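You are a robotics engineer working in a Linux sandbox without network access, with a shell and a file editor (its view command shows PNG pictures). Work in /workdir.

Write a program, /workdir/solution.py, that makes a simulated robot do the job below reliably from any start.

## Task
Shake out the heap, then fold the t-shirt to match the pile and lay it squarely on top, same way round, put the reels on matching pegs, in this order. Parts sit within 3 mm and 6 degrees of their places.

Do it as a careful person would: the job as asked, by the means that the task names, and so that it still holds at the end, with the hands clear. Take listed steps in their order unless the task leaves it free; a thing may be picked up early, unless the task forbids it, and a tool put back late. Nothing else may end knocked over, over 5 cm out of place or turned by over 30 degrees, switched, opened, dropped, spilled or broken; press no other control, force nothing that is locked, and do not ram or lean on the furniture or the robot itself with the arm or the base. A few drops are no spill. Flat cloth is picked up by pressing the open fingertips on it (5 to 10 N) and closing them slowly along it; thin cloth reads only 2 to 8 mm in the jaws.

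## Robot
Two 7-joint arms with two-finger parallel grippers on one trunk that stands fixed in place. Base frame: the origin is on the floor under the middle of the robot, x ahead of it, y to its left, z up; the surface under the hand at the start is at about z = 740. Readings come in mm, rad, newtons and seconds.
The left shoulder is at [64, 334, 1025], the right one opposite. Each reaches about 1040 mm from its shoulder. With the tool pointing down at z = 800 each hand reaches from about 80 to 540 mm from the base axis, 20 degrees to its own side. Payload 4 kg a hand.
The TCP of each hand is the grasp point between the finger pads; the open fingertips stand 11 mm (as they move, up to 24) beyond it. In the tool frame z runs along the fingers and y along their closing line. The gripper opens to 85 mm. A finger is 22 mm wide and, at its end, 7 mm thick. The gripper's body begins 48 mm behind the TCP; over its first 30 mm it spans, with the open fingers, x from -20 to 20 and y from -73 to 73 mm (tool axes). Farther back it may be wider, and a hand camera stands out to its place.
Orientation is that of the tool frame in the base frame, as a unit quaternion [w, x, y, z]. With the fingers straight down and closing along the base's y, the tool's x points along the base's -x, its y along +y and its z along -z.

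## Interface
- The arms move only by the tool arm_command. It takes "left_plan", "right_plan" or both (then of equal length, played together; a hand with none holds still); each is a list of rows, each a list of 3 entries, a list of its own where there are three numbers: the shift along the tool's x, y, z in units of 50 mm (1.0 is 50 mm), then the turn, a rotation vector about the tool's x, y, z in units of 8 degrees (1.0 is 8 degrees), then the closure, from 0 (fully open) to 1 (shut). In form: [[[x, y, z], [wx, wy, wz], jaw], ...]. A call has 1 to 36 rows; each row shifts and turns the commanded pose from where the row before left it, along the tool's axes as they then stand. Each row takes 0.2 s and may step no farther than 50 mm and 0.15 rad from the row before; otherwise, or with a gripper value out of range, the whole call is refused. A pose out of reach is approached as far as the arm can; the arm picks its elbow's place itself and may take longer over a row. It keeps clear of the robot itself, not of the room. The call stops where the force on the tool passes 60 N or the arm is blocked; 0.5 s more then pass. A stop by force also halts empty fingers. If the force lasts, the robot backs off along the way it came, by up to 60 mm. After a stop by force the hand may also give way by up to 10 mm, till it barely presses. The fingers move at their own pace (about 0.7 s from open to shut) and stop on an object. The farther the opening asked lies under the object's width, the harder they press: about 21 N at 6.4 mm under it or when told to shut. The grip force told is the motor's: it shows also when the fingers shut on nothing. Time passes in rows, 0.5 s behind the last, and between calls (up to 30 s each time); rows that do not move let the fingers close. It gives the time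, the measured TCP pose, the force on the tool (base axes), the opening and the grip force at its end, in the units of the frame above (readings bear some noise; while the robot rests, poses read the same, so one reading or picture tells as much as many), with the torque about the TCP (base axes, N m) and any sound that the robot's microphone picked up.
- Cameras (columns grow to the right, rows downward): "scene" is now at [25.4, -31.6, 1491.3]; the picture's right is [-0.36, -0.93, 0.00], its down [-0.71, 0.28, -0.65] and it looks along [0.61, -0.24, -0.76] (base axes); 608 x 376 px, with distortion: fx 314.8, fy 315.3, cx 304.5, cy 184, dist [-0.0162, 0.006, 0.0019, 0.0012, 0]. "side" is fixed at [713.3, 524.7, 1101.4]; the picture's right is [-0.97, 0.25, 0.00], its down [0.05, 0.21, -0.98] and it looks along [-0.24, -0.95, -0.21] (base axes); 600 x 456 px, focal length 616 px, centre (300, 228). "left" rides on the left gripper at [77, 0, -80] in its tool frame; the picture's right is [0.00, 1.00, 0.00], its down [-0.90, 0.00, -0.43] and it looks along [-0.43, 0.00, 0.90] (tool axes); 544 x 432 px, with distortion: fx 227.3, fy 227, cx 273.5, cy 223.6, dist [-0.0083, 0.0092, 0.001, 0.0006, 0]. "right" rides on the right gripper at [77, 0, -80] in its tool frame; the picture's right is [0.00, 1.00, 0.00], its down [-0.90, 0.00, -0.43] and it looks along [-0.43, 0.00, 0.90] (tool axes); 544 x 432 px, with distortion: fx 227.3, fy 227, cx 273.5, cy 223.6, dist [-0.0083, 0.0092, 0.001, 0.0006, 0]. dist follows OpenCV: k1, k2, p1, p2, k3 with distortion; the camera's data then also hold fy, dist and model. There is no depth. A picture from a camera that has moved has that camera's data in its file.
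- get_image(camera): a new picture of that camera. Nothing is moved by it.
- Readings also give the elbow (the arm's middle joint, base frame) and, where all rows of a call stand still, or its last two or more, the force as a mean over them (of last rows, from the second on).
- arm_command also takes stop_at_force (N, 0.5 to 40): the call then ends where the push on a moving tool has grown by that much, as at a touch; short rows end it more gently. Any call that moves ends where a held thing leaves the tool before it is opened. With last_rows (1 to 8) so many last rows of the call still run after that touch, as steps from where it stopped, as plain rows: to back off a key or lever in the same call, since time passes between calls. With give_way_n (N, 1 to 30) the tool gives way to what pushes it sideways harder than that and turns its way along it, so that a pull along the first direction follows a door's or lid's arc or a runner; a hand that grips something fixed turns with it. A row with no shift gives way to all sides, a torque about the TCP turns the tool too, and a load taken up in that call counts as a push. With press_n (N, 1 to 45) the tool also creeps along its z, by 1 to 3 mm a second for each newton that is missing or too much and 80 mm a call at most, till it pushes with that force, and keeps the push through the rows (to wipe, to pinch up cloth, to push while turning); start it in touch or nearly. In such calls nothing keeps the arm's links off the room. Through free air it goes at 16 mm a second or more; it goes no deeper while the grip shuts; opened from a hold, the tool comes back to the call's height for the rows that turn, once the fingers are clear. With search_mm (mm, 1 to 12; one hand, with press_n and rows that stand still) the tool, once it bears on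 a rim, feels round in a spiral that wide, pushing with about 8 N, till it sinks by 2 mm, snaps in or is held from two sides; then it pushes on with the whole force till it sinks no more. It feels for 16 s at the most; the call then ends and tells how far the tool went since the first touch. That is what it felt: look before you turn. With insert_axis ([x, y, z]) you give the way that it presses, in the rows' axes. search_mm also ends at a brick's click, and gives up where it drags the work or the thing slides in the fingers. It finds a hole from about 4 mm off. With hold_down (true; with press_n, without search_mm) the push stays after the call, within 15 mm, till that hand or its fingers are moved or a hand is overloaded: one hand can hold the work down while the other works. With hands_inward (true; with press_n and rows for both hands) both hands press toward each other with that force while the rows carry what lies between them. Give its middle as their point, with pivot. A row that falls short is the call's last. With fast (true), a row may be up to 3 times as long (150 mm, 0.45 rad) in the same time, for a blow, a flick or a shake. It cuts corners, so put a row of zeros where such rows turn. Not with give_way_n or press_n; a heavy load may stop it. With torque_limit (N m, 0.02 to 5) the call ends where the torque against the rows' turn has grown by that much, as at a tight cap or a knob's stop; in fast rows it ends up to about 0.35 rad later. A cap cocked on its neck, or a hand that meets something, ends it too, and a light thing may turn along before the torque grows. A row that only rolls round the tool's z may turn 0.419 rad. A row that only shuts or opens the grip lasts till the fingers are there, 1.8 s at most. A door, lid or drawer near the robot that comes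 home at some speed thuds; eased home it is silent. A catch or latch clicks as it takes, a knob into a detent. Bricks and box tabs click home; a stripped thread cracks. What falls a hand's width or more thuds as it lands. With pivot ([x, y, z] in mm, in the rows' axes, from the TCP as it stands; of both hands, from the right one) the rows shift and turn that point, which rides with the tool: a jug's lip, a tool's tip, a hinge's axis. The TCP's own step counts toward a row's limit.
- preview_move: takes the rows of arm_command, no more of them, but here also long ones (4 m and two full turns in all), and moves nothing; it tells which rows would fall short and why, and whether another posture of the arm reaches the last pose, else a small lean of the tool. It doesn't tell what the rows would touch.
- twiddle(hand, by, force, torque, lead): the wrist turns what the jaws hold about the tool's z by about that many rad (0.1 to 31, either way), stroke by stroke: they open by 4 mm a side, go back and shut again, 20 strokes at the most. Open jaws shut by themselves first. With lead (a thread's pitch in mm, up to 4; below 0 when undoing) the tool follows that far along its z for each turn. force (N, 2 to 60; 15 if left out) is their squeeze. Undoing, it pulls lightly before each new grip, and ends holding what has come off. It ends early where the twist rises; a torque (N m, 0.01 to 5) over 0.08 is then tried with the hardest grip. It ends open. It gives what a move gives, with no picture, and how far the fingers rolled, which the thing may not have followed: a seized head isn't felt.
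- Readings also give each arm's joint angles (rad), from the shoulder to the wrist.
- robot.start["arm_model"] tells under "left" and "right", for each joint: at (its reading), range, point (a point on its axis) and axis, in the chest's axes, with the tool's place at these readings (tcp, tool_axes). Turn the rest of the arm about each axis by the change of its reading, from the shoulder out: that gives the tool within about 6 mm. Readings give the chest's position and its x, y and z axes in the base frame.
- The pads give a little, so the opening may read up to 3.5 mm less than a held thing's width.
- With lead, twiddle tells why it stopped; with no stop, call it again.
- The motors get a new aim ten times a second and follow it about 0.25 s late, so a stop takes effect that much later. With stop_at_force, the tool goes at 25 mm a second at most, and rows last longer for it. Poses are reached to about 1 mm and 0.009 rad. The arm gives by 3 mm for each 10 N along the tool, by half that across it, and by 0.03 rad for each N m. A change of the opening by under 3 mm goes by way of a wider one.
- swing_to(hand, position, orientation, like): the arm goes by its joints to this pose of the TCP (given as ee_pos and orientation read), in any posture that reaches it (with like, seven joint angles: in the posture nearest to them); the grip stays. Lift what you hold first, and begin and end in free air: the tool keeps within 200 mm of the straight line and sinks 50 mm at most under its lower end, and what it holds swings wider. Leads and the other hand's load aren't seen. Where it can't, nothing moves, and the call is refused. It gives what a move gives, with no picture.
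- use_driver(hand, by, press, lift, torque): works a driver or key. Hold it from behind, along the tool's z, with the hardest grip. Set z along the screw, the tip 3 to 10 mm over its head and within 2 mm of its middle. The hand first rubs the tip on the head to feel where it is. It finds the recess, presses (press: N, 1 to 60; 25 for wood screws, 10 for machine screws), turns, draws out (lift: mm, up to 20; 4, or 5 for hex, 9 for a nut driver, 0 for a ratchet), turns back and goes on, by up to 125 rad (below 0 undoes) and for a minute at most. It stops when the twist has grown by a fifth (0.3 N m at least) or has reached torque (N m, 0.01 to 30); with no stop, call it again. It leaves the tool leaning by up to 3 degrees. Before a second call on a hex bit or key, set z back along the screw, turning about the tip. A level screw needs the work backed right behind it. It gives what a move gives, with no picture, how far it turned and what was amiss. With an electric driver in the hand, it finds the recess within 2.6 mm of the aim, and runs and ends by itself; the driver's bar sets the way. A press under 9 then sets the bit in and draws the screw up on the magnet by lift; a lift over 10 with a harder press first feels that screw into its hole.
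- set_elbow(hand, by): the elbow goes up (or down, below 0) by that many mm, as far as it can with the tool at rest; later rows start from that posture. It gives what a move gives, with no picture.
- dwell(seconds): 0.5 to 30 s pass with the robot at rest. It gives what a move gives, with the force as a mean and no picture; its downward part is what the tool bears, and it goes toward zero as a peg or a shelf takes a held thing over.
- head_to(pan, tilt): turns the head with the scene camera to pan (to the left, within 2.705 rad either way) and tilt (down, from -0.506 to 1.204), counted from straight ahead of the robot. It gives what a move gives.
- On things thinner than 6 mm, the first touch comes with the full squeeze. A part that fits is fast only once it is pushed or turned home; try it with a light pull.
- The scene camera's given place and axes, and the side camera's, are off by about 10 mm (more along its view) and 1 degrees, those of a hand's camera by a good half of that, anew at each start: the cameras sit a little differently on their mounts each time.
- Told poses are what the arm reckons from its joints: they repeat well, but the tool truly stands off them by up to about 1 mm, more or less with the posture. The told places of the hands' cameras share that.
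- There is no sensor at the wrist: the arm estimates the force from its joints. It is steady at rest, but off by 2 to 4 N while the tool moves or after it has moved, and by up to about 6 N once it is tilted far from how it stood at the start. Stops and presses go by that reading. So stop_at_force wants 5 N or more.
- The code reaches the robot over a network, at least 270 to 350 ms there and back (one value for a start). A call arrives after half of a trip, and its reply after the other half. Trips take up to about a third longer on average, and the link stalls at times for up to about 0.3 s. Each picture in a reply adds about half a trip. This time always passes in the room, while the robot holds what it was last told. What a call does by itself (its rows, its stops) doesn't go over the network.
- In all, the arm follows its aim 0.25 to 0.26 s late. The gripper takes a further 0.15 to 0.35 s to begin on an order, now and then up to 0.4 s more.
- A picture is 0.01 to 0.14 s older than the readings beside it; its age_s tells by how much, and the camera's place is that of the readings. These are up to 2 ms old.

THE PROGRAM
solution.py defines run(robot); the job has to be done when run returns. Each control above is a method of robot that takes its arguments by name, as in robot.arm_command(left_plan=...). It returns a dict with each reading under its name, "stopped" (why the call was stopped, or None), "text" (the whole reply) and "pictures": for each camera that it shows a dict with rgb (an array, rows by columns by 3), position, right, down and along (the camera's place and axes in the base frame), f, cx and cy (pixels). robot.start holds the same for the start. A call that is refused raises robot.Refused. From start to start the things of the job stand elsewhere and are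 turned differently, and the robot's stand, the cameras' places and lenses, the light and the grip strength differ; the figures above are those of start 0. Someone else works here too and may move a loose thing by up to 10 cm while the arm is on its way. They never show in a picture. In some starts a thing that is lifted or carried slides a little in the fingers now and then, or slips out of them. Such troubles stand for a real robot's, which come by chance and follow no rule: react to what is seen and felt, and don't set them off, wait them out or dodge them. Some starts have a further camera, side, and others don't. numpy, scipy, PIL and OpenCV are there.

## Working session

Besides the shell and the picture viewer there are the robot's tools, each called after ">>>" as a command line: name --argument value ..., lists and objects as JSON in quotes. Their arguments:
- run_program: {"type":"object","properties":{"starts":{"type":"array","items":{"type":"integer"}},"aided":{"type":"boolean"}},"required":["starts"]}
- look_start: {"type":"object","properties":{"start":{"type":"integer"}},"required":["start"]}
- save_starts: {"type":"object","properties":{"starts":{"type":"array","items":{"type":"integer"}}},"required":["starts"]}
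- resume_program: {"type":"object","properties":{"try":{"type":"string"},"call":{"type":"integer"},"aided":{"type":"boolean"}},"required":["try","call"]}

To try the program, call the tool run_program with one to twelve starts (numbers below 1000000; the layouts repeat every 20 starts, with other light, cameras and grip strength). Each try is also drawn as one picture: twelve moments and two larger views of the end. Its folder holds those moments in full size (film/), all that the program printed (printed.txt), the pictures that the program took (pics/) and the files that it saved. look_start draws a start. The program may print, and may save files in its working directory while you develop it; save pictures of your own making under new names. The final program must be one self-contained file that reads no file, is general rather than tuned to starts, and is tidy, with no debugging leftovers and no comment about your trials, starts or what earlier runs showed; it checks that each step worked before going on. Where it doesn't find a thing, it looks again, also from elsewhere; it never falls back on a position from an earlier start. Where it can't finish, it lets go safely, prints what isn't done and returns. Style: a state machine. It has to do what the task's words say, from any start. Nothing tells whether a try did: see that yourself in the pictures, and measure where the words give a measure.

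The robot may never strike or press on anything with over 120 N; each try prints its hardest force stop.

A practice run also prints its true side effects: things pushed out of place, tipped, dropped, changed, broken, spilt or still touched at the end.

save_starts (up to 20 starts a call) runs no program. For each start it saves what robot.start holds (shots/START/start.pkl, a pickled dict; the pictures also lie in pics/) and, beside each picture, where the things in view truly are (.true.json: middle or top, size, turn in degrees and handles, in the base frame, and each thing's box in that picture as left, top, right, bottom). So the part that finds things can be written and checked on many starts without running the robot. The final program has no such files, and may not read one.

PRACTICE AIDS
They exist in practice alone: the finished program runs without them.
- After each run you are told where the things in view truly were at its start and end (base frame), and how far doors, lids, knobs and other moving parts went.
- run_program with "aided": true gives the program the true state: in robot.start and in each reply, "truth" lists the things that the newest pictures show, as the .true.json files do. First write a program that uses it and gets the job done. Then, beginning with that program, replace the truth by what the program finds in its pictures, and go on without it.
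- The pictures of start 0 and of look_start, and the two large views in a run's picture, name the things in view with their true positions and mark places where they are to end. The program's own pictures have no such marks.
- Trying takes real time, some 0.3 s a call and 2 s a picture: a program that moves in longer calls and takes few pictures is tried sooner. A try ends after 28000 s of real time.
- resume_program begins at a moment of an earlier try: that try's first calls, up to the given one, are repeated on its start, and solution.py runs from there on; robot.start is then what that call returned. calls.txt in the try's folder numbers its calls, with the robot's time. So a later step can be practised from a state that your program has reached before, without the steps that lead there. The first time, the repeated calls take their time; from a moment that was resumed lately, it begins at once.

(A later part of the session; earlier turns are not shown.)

>>> run_program --starts '[40,41,43,45,47,48,49,51,52,54,56,59]' --aided true

```text
start 40: the program ran to its end; ended at 596 s after 226 calls; force stops 0; side effects: none; picture: runs/012_start40/film.png
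truly, at the start (base frame, mm): mended teal t-shirt middle [557.0, -112.0, 773.0], its own corners (two of the hem, then the upper outer ends) [[459.0, -138.0, 742.0], [550.0, -150.0, 742.0], [630.0, -179.0, 743.0], [516.0, -44.0, 744.0]], the middle of its top edge [659.0, -78.0, 749.0], 22% lying open; blue darning wool reel middle [502.0, -425.0, 758.0], turned -102.0 degrees; green darning wool reel middle [568.0, -550.0, 758.0], turned -92.0 degrees; orange darning wool reel middle [568.0, -418.0, 758.0], turned -93.0 degrees; purple darning wool reel middle [633.0, -548.0, 758.0], turned -72.0 degrees; red darning wool reel middle [646.0, -410.0, 758.0], turned -92.0 degrees; yellow darning wool reel middle [625.0, -487.0, 758.0], turned -106.0 degrees; folded teal t-shirt middle [426.0, 275.0, 770.0], turned -67.0 degrees; folded teal t-shirt middle [428.0, 286.0, 750.0], turned -70.0 degrees
truly, at the end (base frame, mm): mended teal t-shirt middle [418.0, 279.0, 794.0], its own corners (two of the hem, then the upper outer ends) [[488.0, 367.0, 788.0], [527.0, 249.0, 789.0], [467.0, 254.0, 785.0], [388.0, 323.0, 795.0]], the middle of its top edge [503.0, 325.0, 783.0], 29% lying open; blue darning wool reel middle [823.0, -423.0, 770.0], turned -118.0 degrees; green darning wool reel middle [771.0, -475.0, 770.0], turned -89.0 degrees; orange darning wool reel middle [718.0, -476.0, 770.0], turned -93.0 degrees; purple darning wool reel middle [822.0, -475.0, 770.0], turned -72.0 degrees; red darning wool reel middle [718.0, -423.0, 770.0], turned -93.0 degrees; yellow darning wool reel middle [771.0, -424.0, 770.0], turned -107.0 degrees; black pressure disc middle [485.0, 565.0, 747.0], turned -90.0 degrees; green punch barrel middle [515.0, 670.0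, 810.0], turned -90.0 degrees; orange grip ring middle [568.0, 562.0, 750.0], turned -90.0 degrees; folded teal t-shirt middle [426.0, 275.0, 770.0], turned -67.0 degrees; folded teal t-shirt middle [428.0, 286.0, 750.0], turned -70.0 degrees; dark green screw cap middle [620.0, 630.0, 762.0], turned -90.0 degrees; clear guard tube middle [485.0, 775.0, 757.0], turned -90.0 degrees

start 41: the program ran to its end; ended at 674 s after 246 calls; force stops 0; side effects: none; picture: runs/012_start41/film.png
truly, at the start (base frame, mm): mended teal t-shirt middle [563.0, -127.0, 773.0], its own corners (two of the hem, then the upper outer ends) [[661.0, -102.0, 742.0], [570.0, -90.0, 742.0], [490.0, -60.0, 743.0], [604.0, -196.0, 744.0]], the middle of its top edge [461.0, -161.0, 749.0], 22% lying open; blue darning wool reel middle [424.0, -401.0, 758.0], turned -63.0 degrees; green darning wool reel middle [495.0, -527.0, 758.0], turned -101.0 degrees; orange darning wool reel middle [495.0, -420.0, 758.0], turned -69.0 degrees; purple darning wool reel middle [686.0, -569.0, 758.0], turned -106.0 degrees; red darning wool reel middle [559.0, -434.0, 758.0], turned -112.0 degrees; yellow darning wool reel middle [638.0, -421.0, 758.0], turned -108.0 degrees
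truly, at the end (base frame, mm): mended teal t-shirt middle [434.0, 271.0, 793.0], its own corners (two of the hem, then the upper outer ends) [[519.0, 308.0, 788.0], [527.0, 230.0, 790.0], [457.0, 227.0, 792.0], [471.0, 325.0, 798.0]], the middle of its top edge [529.0, 259.0, 786.0], 28% lying open; blue darning wool reel middle [822.0, -423.0, 770.0], turned -50.0 degrees; green darning wool reel middle [770.0, -476.0, 770.0], turned -97.0 degrees; orange darning wool reel middle [718.0, -476.0, 770.0], turned -69.0 degrees; purple darning wool reel middle [822.0, -476.0, 770.0], turned -116.0 degrees; red darning wool reel middle [719.0, -424.0, 770.0], turned -110.0 degrees; yellow darning wool reel middle [771.0, -424.0, 770.0], turned -104.0 degrees; black pressure disc middle [485.0, 565.0, 747.0], turned -90.0 degrees; green punch barrel middle [515.0, 670.0, 810.0], turned -90.0 degrees; orange grip ring middle [568.0, 562.0, 750.0], turned -90.0 degrees; folded teal t-shirt middle [437.0, 274.0, 770.0], turned -86.0 degrees; folded teal t-shirt middle [443.0, 280.0, 750.0], turned -89.0 degrees; dark green screw cap middle [620.0, 630.0, 762.0], turned -90.0 degrees; clear guard tube middle [485.0, 775.0, 757.0], turned -90.0 degrees

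start 43: the program ran to its end; ended at 606 s after 210 calls; force stops 0; side effects: none; picture: runs/012_start43/film.png
truly, at the start (base frame, mm): mended teal t-shirt middle [557.0, -112.0, 773.0], its own corners (two of the hem, then the upper outer ends) [[459.0, -138.0, 742.0], [550.0, -150.0, 742.0], [630.0, -179.0, 743.0], [516.0, -44.0, 744.0]], the middle of its top edge [659.0, -78.0, 749.0], 22% lying open; blue darning wool reel middle [470.0, -415.0, 758.0], turned -122.0 degrees; green darning wool reel middle [522.0, -476.0, 758.0], turned -91.0 degrees; orange darning wool reel middle [540.0, -415.0, 758.0], turned -123.0 degrees; purple darning wool reel middle [663.0, -536.0, 758.0], turned -98.0 degrees; red darning wool reel middle [620.0, -413.0, 758.0], turned -96.0 degrees; yellow darning wool reel middle [736.0, -554.0, 758.0], turned -70.0 degrees; folded teal t-shirt middle [496.0, 261.0, 770.0], turned -97.0 degrees; folded teal t-shirt middle [501.0, 265.0, 750.0], turned -100.0 degrees
truly, at the end (base frame, mm): mended teal t-shirt middle [417.0, -77.0, 760.0], its own corners (two of the hem, then the upper outer ends) [[349.0, -109.0, 783.0], [449.0, -37.0, 766.0], [552.0, -106.0, 760.0], [384.0, -108.0, 741.0]], the middle of its top edge [500.0, -193.0, 745.0], 33% lying open; blue darning wool reel middle [470.0, -415.0, 758.0], turned -122.0 degrees; green darning wool reel middle [522.0, -476.0, 758.0], turned -91.0 degrees; orange darning wool reel middle [540.0, -415.0, 758.0], turned -123.0 degrees; purple darning wool reel middle [663.0, -536.0, 758.0], turned -98.0 degrees; red darning wool reel middle [620.0, -413.0, 758.0], turned -96.0 degrees; yellow darning wool reel middle [736.0, -554.0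, 758.0], turned -70.0 degrees; black pressure disc middle [485.0, 565.0, 747.0], turned -90.0 degrees; green punch barrel middle [515.0, 670.0, 810.0], turned -90.0 degrees; orange grip ring middle [568.0, 562.0, 750.0], turned -90.0 degrees; folded teal t-shirt middle [496.0, 261.0, 770.0], turned -97.0 degrees; folded teal t-shirt middle [501.0, 265.0, 750.0], turned -100.0 degrees; dark green screw cap middle [620.0, 630.0, 762.0], turned -90.0 degrees; clear guard tube middle [485.0, 775.0, 757.0], turned -90.0 degrees
Setback: the folded shirt does not match the pile
Not done: shaking out the heap, folding the t-shirt, laying it on the pile, putting the reels on their pegs

start 45: the program ran to its end; ended at 640 s after 243 calls; force stops 0; side effects: none; picture: runs/012_start45/film.png
truly, at the start (base frame, mm): mended teal t-shirt middle [563.0, -127.0, 773.0], its own corners (two of the hem, then the upper outer ends) [[661.0, -102.0, 742.0], [570.0, -90.0, 742.0], [490.0, -60.0, 743.0], [604.0, -196.0, 744.0]], the middle of its top edge [461.0, -161.0, 749.0], 22% lying open; blue darning wool reel middle [465.0, -398.0, 758.0], turned -69.0 degrees; green darning wool reel middle [581.0, -541.0, 758.0], turned -63.0 degrees; orange darning wool reel middle [586.0, -429.0, 758.0], turned -92.0 degrees; purple darning wool reel middle [683.0, -566.0, 758.0], turned -113.0 degrees; red darning wool reel middle [641.0, -407.0, 758.0], turned -80.0 degrees; yellow darning wool reel middle [532.0, -435.0, 758.0], turned -101.0 degrees
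truly, at the end (base frame, mm): mended teal t-shirt middle [645.0, 300.0, 794.0], its own corners (two of the hem, then the upper outer ends) [[689.0, 388.0, 788.0], [742.0, 278.0, 790.0], [686.0, 243.0, 790.0], [629.0, 365.0, 794.0]], the middle of its top edge [733.0, 348.0, 778.0], 30% lying open; blue darning wool reel middle [822.0, -424.0, 770.0], turned -65.0 degrees; green darning wool reel middle [771.0, -476.0, 770.0], turned -60.0 degrees; orange darning wool reel middle [718.0, -475.0, 770.0], turned -92.0 degrees; purple darning wool reel middle [823.0, -476.0, 770.0], turned -114.0 degrees; red darning wool reel middle [718.0, -424.0, 770.0], turned -82.0 degrees; yellow darning wool reel middle [770.0, -424.0, 770.0], turned -123.0 degrees; black pressure disc middle [485.0, 565.0, 747.0], turned -90.0 degrees; green punch barrel middle [515.0, 670.0, 810.0], turned -90.0 degrees; orange grip ring middle [568.0, 562.0, 750.0], turned -90.0 degrees; dark green screw cap middle [620.0, 630.0, 762.0], turned -90.0 degrees; folded teal t-shirt middle [643.0, 297.0, 770.0], turned -63.0 degrees; folded teal t-shirt middle [644.0, 305.0, 750.0], turned -65.0 degrees; clear guard tube middle [485.0, 775.0, 757.0], turned -90.0 degrees

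start 47: the program ran to its end; ended at 560 s after 202 calls; force stops 0; side effects: none; picture: runs/012_start47/film.png
truly, at the start (base frame, mm): mended teal t-shirt middle [563.0, -128.0, 773.0], its own corners (two of the hem, then the upper outer ends) [[661.0, -102.0, 742.0], [570.0, -90.0, 742.0], [490.0, -61.0, 743.0], [604.0, -196.0, 744.0]], the middle of its top edge [461.0, -162.0, 749.0], 22% lying open; blue darning wool reel middle [495.0, -405.0, 758.0], turned -85.0 degrees; green darning wool reel middle [541.0, -533.0, 758.0], turned -97.0 degrees; orange darning wool reel middle [570.0, -417.0, 758.0], turned -95.0 degrees; purple darning wool reel middle [666.0, -541.0, 758.0], turned -105.0 degrees; red darning wool reel middle [649.0, -428.0, 758.0], turned -93.0 degrees; yellow darning wool reel middle [601.0, -513.0, 758.0], turned -112.0 degrees
truly, at the end (base frame, mm): mended teal t-shirt middle [352.0, -86.0, 752.0], its own corners (two of the hem, then the upper outer ends) [[343.0, -316.0, 743.0], [476.0, -81.0, 742.0], [346.0, 96.0, 772.0], [462.0, -203.0, 742.0]], the middle of its top edge [304.0, -65.0, 763.0], 37% lying open; blue darning wool reel middle [495.0, -405.0, 758.0], turned -85.0 degrees; green darning wool reel middle [541.0, -533.0, 758.0], turned -97.0 degrees; orange darning wool reel middle [570.0, -417.0, 758.0], turned -95.0 degrees; purple darning wool reel middle [666.0, -541.0, 758.0], turned -105.0 degrees; red darning wool reel middle [649.0, -428.0, 758.0], turned -93.0 degrees; yellow darning wool reel middle [601.0, -513.0, 758.0], turned -112.0 degrees; black pressure disc middle [485.0, 565.0, 747.0], turned -90.0 degrees; green punch barrel middle [515.0, 670.0, 810.0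], turned -90.0 degrees; orange grip ring middle [568.0, 562.0, 750.0], turned -90.0 degrees; folded teal t-shirt middle [441.0, 268.0, 770.0], turned -120.0 degrees; folded teal t-shirt middle [443.0, 272.0, 750.0], turned -122.0 degrees; dark green screw cap middle [620.0, 630.0, 762.0], turned -90.0 degrees
Setback: the folded shirt does not match the pile
Not done: shaking out the heap, folding the t-shirt, laying it on the pile, putting the reels on their pegs

start 48: the program ran to its end; ended at 631 s after 242 calls; force stops 0; side effects: none; picture: runs/012_start48/film.png
truly, at the start (base frame, mm): mended teal t-shirt middle [563.0, -128.0, 773.0], its own corners (two of the hem, then the upper outer ends) [[661.0, -102.0, 742.0], [570.0, -90.0, 742.0], [490.0, -61.0, 743.0], [604.0, -196.0, 744.0]], the middle of its top edge [461.0, -162.0, 749.0], 22% lying open; blue darning wool reel middle [460.0, -423.0, 758.0], turned -73.0 degrees; green darning wool reel middle [516.0, -399.0, 758.0], turned -95.0 degrees; orange darning wool reel middle [578.0, -407.0, 758.0], turned -92.0 degrees; purple darning wool reel middle [564.0, -532.0, 758.0], turned -123.0 degrees; red darning wool reel middle [639.0, -405.0, 758.0], turned -104.0 degrees; yellow darning wool reel middle [760.0, -544.0, 758.0], turned -85.0 degrees
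truly, at the end (base frame, mm): mended teal t-shirt middle [653.0, 367.0, 796.0], its own corners (two of the hem, then the upper outer ends) [[761.0, 402.0, 790.0], [711.0, 293.0, 796.0], [652.0, 305.0, 794.0], [693.0, 397.0, 791.0]], the middle of its top edge [734.0, 326.0, 784.0], 27% lying open; blue darning wool reel middle [822.0, -424.0, 770.0], turned -41.0 degrees; green darning wool reel middle [770.0, -476.0, 770.0], turned -98.0 degrees; orange darning wool reel middle [718.0, -476.0, 770.0], turned -95.0 degrees; purple darning wool reel middle [822.0, -476.0, 770.0], turned -121.0 degrees; red darning wool reel middle [718.0, -424.0, 770.0], turned -104.0 degrees; yellow darning wool reel middle [770.0, -423.0, 770.0], turned -89.0 degrees; black pressure disc middle [485.0, 565.0, 747.0], turned -90.0 degrees; green punch barrel middle [515.0, 670.0, 810.0], turned -90.0 degrees; orange grip ring middle [568.0, 562.0, 750.0], turned -90.0 degrees; dark green screw cap middle [620.0, 630.0, 762.0], turned -90.0 degrees; folded teal t-shirt middle [665.0, 368.0, 770.0], turned -106.0 degrees; folded teal t-shirt middle [668.0, 371.0, 750.0], turned -109.0 degrees
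Setback: the reel is not where it was

start 49: the program ran to its end; ended at 430 s after 152 calls; force stops 0; side effects: none; picture: runs/012_start49/film.png
truly, at the start (base frame, mm): mended teal t-shirt middle [563.0, -128.0, 773.0], its own corners (two of the hem, then the upper outer ends) [[661.0, -102.0, 742.0], [570.0, -90.0, 742.0], [490.0, -61.0, 743.0], [604.0, -196.0, 744.0]], the middle of its top edge [461.0, -162.0, 749.0], 22% lying open; blue darning wool reel middle [473.0, -409.0, 758.0], turned -95.0 degrees; green darning wool reel middle [520.0, -510.0, 758.0], turned -89.0 degrees; orange darning wool reel middle [572.0, -421.0, 758.0], turned -58.0 degrees; purple darning wool reel middle [619.0, -545.0, 758.0], turned -95.0 degrees; red darning wool reel middle [648.0, -401.0, 758.0], turned -101.0 degrees; yellow darning wool reel middle [685.0, -537.0, 758.0], turned -98.0 degrees
truly, at the end (base frame, mm): mended teal t-shirt middle [501.0, -53.0, 747.0], its own corners (two of the hem, then the upper outer ends) [[692.0, 33.0, 742.0], [697.0, -135.0, 743.0], [394.0, -186.0, 742.0], [432.0, 53.0, 741.0]], the middle of its top edge [369.0, -57.0, 745.0], 75% lying open; blue darning wool reel middle [473.0, -409.0, 758.0], turned -95.0 degrees; green darning wool reel middle [520.0, -510.0, 758.0], turned -89.0 degrees; orange darning wool reel middle [572.0, -421.0, 758.0], turned -58.0 degrees; purple darning wool reel middle [619.0, -545.0, 758.0], turned -95.0 degrees; red darning wool reel middle [648.0, -401.0, 758.0], turned -101.0 degrees; yellow darning wool reel middle [685.0, -537.0, 758.0], turned -98.0 degrees; black pressure disc middle [485.0, 565.0, 747.0], turned -90.0 degrees; folded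 teal t-shirt middle [556.0, 352.0, 770.0], turned -66.0 degrees; green punch barrel middle [515.0, 670.0, 810.0], turned -90.0 degrees; orange grip ring middle [568.0, 562.0, 750.0], turned -90.0 degrees; folded teal t-shirt middle [558.0, 363.0, 750.0], turned -69.0 degrees; dark green screw cap middle [620.0, 630.0, 762.0], turned -90.0 degrees; clear guard tube middle [485.0, 775.0, 757.0], turned -90.0 degrees
Not done: shaking out the heap, folding the t-shirt, laying it on the pile, putting the reels on their pegs

start 51: the program ran to its end; ended at 794 s after 299 calls; force stops 0; side effects: reel orange is still touched; picture: runs/012_start51/film.png
truly, at the start (base frame, mm): mended teal t-shirt middle [557.0, -112.0, 773.0], its own corners (two of the hem, then the upper outer ends) [[459.0, -138.0, 742.0], [550.0, -150.0, 742.0], [630.0, -179.0, 743.0], [516.0, -44.0, 744.0]], the middle of its top edge [659.0, -78.0, 749.0], 22% lying open; blue darning wool reel middle [440.0, -406.0, 758.0], turned -105.0 degrees; green darning wool reel middle [510.0, -530.0, 758.0], turned -108.0 degrees; orange darning wool reel middle [536.0, -396.0, 758.0], turned -101.0 degrees; purple darning wool reel middle [562.0, -472.0, 758.0], turned -85.0 degrees; red darning wool reel middle [645.0, -401.0, 758.0], turned -103.0 degrees; yellow darning wool reel middle [657.0, -530.0, 758.0], turned -98.0 degrees
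truly, at the end (base frame, mm): mended teal t-shirt middle [545.0, 329.0, 794.0], its own corners (two of the hem, then the upper outer ends) [[634.0, 311.0, 792.0], [612.0, 255.0, 793.0], [577.0, 315.0, 793.0], [584.0, 382.0, 791.0]], the middle of its top edge [637.0, 288.0, 790.0], 27% lying open; blue darning wool reel middle [822.0, -424.0, 770.0], turned -99.0 degrees; green darning wool reel middle [770.0, -476.0, 770.0], turned -97.0 degrees; orange darning wool reel middle [450.0, -450.0, 970.0], turned -152.0 degrees; purple darning wool reel middle [736.0, -457.0, 770.0], turned -80.0 degrees; red darning wool reel middle [645.0, -401.0, 758.0], turned -103.0 degrees; yellow darning wool reel middle [770.0, -424.0, 770.0], turned -93.0 degrees; black pressure disc middle [485.0, 565.0, 747.0], turned -90.0 degrees; folded teal t-shirt middle [546.0, 324.0, 770.0], turned -114.0 degrees; green punch barrel middle [515.0, 670.0, 810.0], turned -90.0 degrees; orange grip ring middle [568.0, 562.0, 750.0], turned -90.0 degrees; folded teal t-shirt middle [548.0, 326.0, 750.0], turned -117.0 degrees; dark green screw cap middle [620.0, 630.0, 762.0], turned -90.0 degrees; clear guard tube middle [485.0, 775.0, 757.0], turned -90.0 degrees
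Setback: the reel is not where it was
Setback: the reel did not go onto its peg
Setback: a reel was not found
Setback: the reel did not go onto its peg
Setback: the reel did not go onto its peg
Not done: putting the reels on their pegs

start 52: the program ran to its end; ended at 587 s after 216 calls; force stops 0; side effects: none; picture: runs/012_start52/film.png
truly, at the start (base frame, mm): mended teal t-shirt middle [557.0, -112.0, 773.0], its own corners (two of the hem, then the upper outer ends) [[459.0, -138.0, 742.0], [550.0, -150.0, 742.0], [630.0, -179.0, 743.0], [516.0, -44.0, 744.0]], the middle of its top edge [659.0, -78.0, 749.0], 22% lying open; blue darning wool reel middle [500.0, -414.0, 758.0], turned -110.0 degrees; green darning wool reel middle [633.0, -567.0, 758.0], turned -72.0 degrees; orange darning wool reel middle [562.0, -413.0, 758.0], turned -104.0 degrees; purple darning wool reel middle [574.0, -509.0, 758.0], turned -103.0 degrees; red darning wool reel middle [638.0, -427.0, 758.0], turned -87.0 degrees; yellow darning wool reel middle [748.0, -552.0, 758.0], turned -72.0 degrees
truly, at the end (base frame, mm): mended teal t-shirt middle [668.0, 352.0, 794.0], its own corners (two of the hem, then the upper outer ends) [[736.0, 436.0, 782.0], [734.0, 289.0, 796.0], [682.0, 335.0, 786.0], [707.0, 367.0, 788.0]], the middle of its top edge [764.0, 357.0, 777.0], 30% lying open; blue darning wool reel middle [822.0, -425.0, 770.0], turned -106.0 degrees; green darning wool reel middle [770.0, -476.0, 770.0], turned -72.0 degrees; orange darning wool reel middle [718.0, -476.0, 770.0], turned -108.0 degrees; purple darning wool reel middle [822.0, -476.0, 770.0], turned -105.0 degrees; red darning wool reel middle [718.0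, -423.0, 770.0], turned -91.0 degrees; yellow darning wool reel middle [770.0, -424.0, 770.0], turned -62.0 degrees; black pressure disc middle [485.0, 565.0, 747.0], turned -90.0 degrees; green punch barrel middle [515.0, 670.0, 810.0], turned -90.0 degrees; orange grip ring middle [568.0, 562.0, 750.0], turned -90.0 degrees; dark green screw cap middle [620.0, 630.0, 762.0], turned -90.0 degrees; folded teal t-shirt middle [662.0, 350.0, 770.0], turned -88.0 degrees; folded teal t-shirt middle [668.0, 356.0, 750.0], turned -91.0 degrees

start 54: the program ran to its end; ended at 665 s after 250 calls; force stops 0; side effects: none; picture: runs/012_start54/film.png
truly, at the start (base frame, mm): mended teal t-shirt middle [557.0, -112.0, 773.0], its own corners (two of the hem, then the upper outer ends) [[459.0, -138.0, 742.0], [550.0, -150.0, 742.0], [630.0, -179.0, 743.0], [516.0, -44.0, 744.0]], the middle of its top edge [659.0, -78.0, 749.0], 22% lying open; blue darning wool reel middle [429.0, -405.0, 758.0], turned -115.0 degrees; green darning wool reel middle [630.0, -565.0, 758.0], turned -70.0 degrees; orange darning wool reel middle [563.0, -419.0, 758.0], turned -99.0 degrees; purple darning wool reel middle [697.0, -553.0, 758.0], turned -124.0 degrees; red darning wool reel middle [633.0, -428.0, 758.0], turned -97.0 degrees; yellow darning wool reel middle [608.0, -481.0, 758.0], turned -88.0 degrees
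truly, at the end (base frame, mm): mended teal t-shirt middle [571.0, 339.0, 794.0], its own corners (two of the hem, then the upper outer ends) [[619.0, 418.0, 791.0], [672.0, 334.0, 787.0], [610.0, 333.0, 786.0], [563.0, 396.0, 792.0]], the middle of its top edge [663.0, 370.0, 782.0], 29% lying open; blue darning wool reel middle [822.0, -425.0, 770.0], turned -112.0 degrees; green darning wool reel middle [770.0, -476.0, 770.0], turned -63.0 degrees; orange darning wool reel middle [718.0, -476.0, 770.0], turned -100.0 degrees; purple darning wool reel middle [822.0, -476.0, 770.0], turned -125.0 degrees; red darning wool reel middle [718.0, -424.0, 770.0], turned -93.0 degrees; yellow darning wool reel middle [770.0, -425.0, 770.0], turned -82.0 degrees; black pressure disc middle [485.0, 565.0, 747.0], turned -90.0 degrees; green punch barrel middle [515.0, 670.0, 810.0], turned -90.0 degrees; orange grip ring middle [568.0, 562.0, 750.0], turned -90.0 degrees; folded teal t-shirt middle [570.0, 339.0, 770.0], turned -66.0 degrees; folded teal t-shirt middle [572.0, 349.0, 750.0], turned -69.0 degrees; dark green screw cap middle [620.0, 630.0, 762.0], turned -90.0 degrees; clear guard tube middle [485.0, 775.0, 757.0], turned -90.0 degrees
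Setback: the reel is not where it was

start 56: the program ran to its end; ended at 445 s after 150 calls; force stops 0; side effects: none; picture: runs/012_start56/film.png
truly, at the start (base frame, mm): mended teal t-shirt middle [557.0, -112.0, 773.0], its own corners (two of the hem, then the upper outer ends) [[459.0, -138.0, 742.0], [550.0, -150.0, 742.0], [630.0, -179.0, 743.0], [516.0, -44.0, 744.0]], the middle of its top edge [659.0, -78.0, 749.0], 22% lying open; blue darning wool reel middle [485.0, -427.0, 758.0], turned -82.0 degrees; green darning wool reel middle [615.0, -539.0, 758.0], turned -91.0 degrees; orange darning wool reel middle [550.0, -430.0, 758.0], turned -100.0 degrees; purple darning wool reel middle [524.0, -512.0, 758.0], turned -95.0 degrees; red darning wool reel middle [606.0, -418.0, 758.0], turned -96.0 degrees; yellow darning wool reel middle [644.0, -489.0, 758.0], turned -91.0 degrees
truly, at the end (base frame, mm): mended teal t-shirt middle [488.0, -45.0, 744.0], its own corners (two of the hem, then the upper outer ends) [[678.0, 74.0, 755.0], [676.0, -170.0, 750.0], [369.0, -227.0, 753.0], [419.0, 98.0, 741.0]], the middle of its top edge [310.0, -46.0, 742.0], 94% lying open; blue darning wool reel middle [485.0, -427.0, 758.0], turned -82.0 degrees; green darning wool reel middle [615.0, -539.0, 758.0], turned -91.0 degrees; orange darning wool reel middle [550.0, -430.0, 758.0], turned -100.0 degrees; purple darning wool reel middle [524.0, -512.0, 758.0], turned -95.0 degrees; red darning wool reel middle [606.0, -418.0, 758.0], turned -96.0 degrees; yellow darning wool reel middle [644.0, -489.0, 758.0], turned -91.0 degrees; black pressure disc middle [485.0, 565.0, 747.0], turned -90.0 degrees; green punch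 barrel middle [515.0, 670.0, 810.0], turned -90.0 degrees; orange grip ring middle [568.0, 562.0, 750.0], turned -90.0 degrees; dark green screw cap middle [620.0, 630.0, 762.0], turned -90.0 degrees; folded teal t-shirt middle [660.0, 331.0, 770.0], turned -56.0 degrees; folded teal t-shirt middle [660.0, 335.0, 750.0], turned -59.0 degrees; clear guard tube middle [485.0, 775.0, 757.0], turned -90.0 degrees
Not done: shaking out the heap, folding the t-shirt, laying it on the pile, putting the reels on their pegs

start 59: the program ran to its end; ended at 486 s after 179 calls; force stops 0; side effects: none; picture: runs/012_start59/film.png
truly, at the start (base frame, mm): mended teal t-shirt middle [557.0, -112.0, 773.0], its own corners (two of the hem, then the upper outer ends) [[459.0, -138.0, 742.0], [550.0, -150.0, 742.0], [630.0, -179.0, 743.0], [516.0, -44.0, 744.0]], the middle of its top edge [659.0, -78.0, 749.0], 22% lying open; blue darning wool reel middle [462.0, -403.0, 758.0], turned -101.0 degrees; green darning wool reel middle [466.0, -488.0, 758.0], turned -106.0 degrees; orange darning wool reel middle [541.0, -404.0, 758.0], turned -113.0 degrees; purple darning wool reel middle [569.0, -502.0, 758.0], turned -91.0 degrees; red darning wool reel middle [605.0, -403.0, 758.0], turned -106.0 degrees; yellow darning wool reel middle [637.0, -484.0, 758.0], turned -101.0 degrees
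truly, at the end (base frame, mm): mended teal t-shirt middle [398.0, -64.0, 746.0], its own corners (two of the hem, then the upper outer ends) [[343.0, -281.0, 742.0], [490.0, -69.0, 743.0], [330.0, 177.0, 749.0], [552.0, -182.0, 747.0]], the middle of its top edge [491.0, 33.0, 742.0], 63% lying open; blue darning wool reel middle [462.0, -403.0, 758.0], turned -101.0 degrees; green darning wool reel middle [466.0, -488.0, 758.0], turned -106.0 degrees; orange darning wool reel middle [541.0, -404.0, 758.0], turned -113.0 degrees; purple darning wool reel middle [569.0, -502.0, 758.0], turned -91.0 degrees; red darning wool reel middle [605.0, -403.0, 758.0], turned -106.0 degrees; yellow darning wool reel middle [637.0, -484.0, 758.0], turned -101.0 degrees; black pressure disc middle [485.0, 565.0, 747.0], turned -90.0 degrees; green punch barrel middle [515.0, 670.0, 810.0], turned -90.0 degrees; orange grip ring middle [568.0, 562.0, 750.0], turned -90.0 degrees; folded teal t-shirt middle [610.0, 389.0, 770.0], turned -97.0 degrees; folded teal t-shirt middle [615.0, 393.0, 750.0], turned -100.0 degrees; dark green screw cap middle [620.0, 630.0, 762.0], turned -90.0 degrees; clear guard tube middle [485.0, 775.0, 757.0], turned -90.0 degrees
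Setback: a side of the shirt did not fold in
Not done: shaking out the heap, folding the t-shirt, laying it on the pile, putting the reels on their pegs
```

```bash
cd /workdir; ls; wc -l src/*.py dev/*.py; ls runs | tail -20
```

```text
dev
pics
runs
shots
solution.py
src
start0
v
   316 src/a_motion.py
   212 src/b_vision.py
   162 src/c_cloth.py
    44 src/d_eyes.py
   361 src/e_shirt.py
   149 src/f_reels.py
   141 src/g_job.py
     8 dev/P.py
    14 dev/calib_all.py
     9 dev/crop.py
    56 dev/exp10.py
    73 dev/exp11.py
    35 dev/exp12.py
   130 dev/exp8.py
    14 dev/exp9.py
    22 dev/fake.py
    39 dev/hooks.py
   156 dev/lib.py
    16 dev/m.py
    17 dev/mont.py
    14 dev/q.py
    23 dev/show.py
    20 dev/t.py
  2031 total
011_start28
011_start29
011_start30
011_start31
011_start32
011_start33
011_start34
011_start35
012_start40
012_start41
012_start43
012_start45
012_start47
012_start48
012_start49
012_start51
012_start52
012_start54
012_start56
012_start59
```

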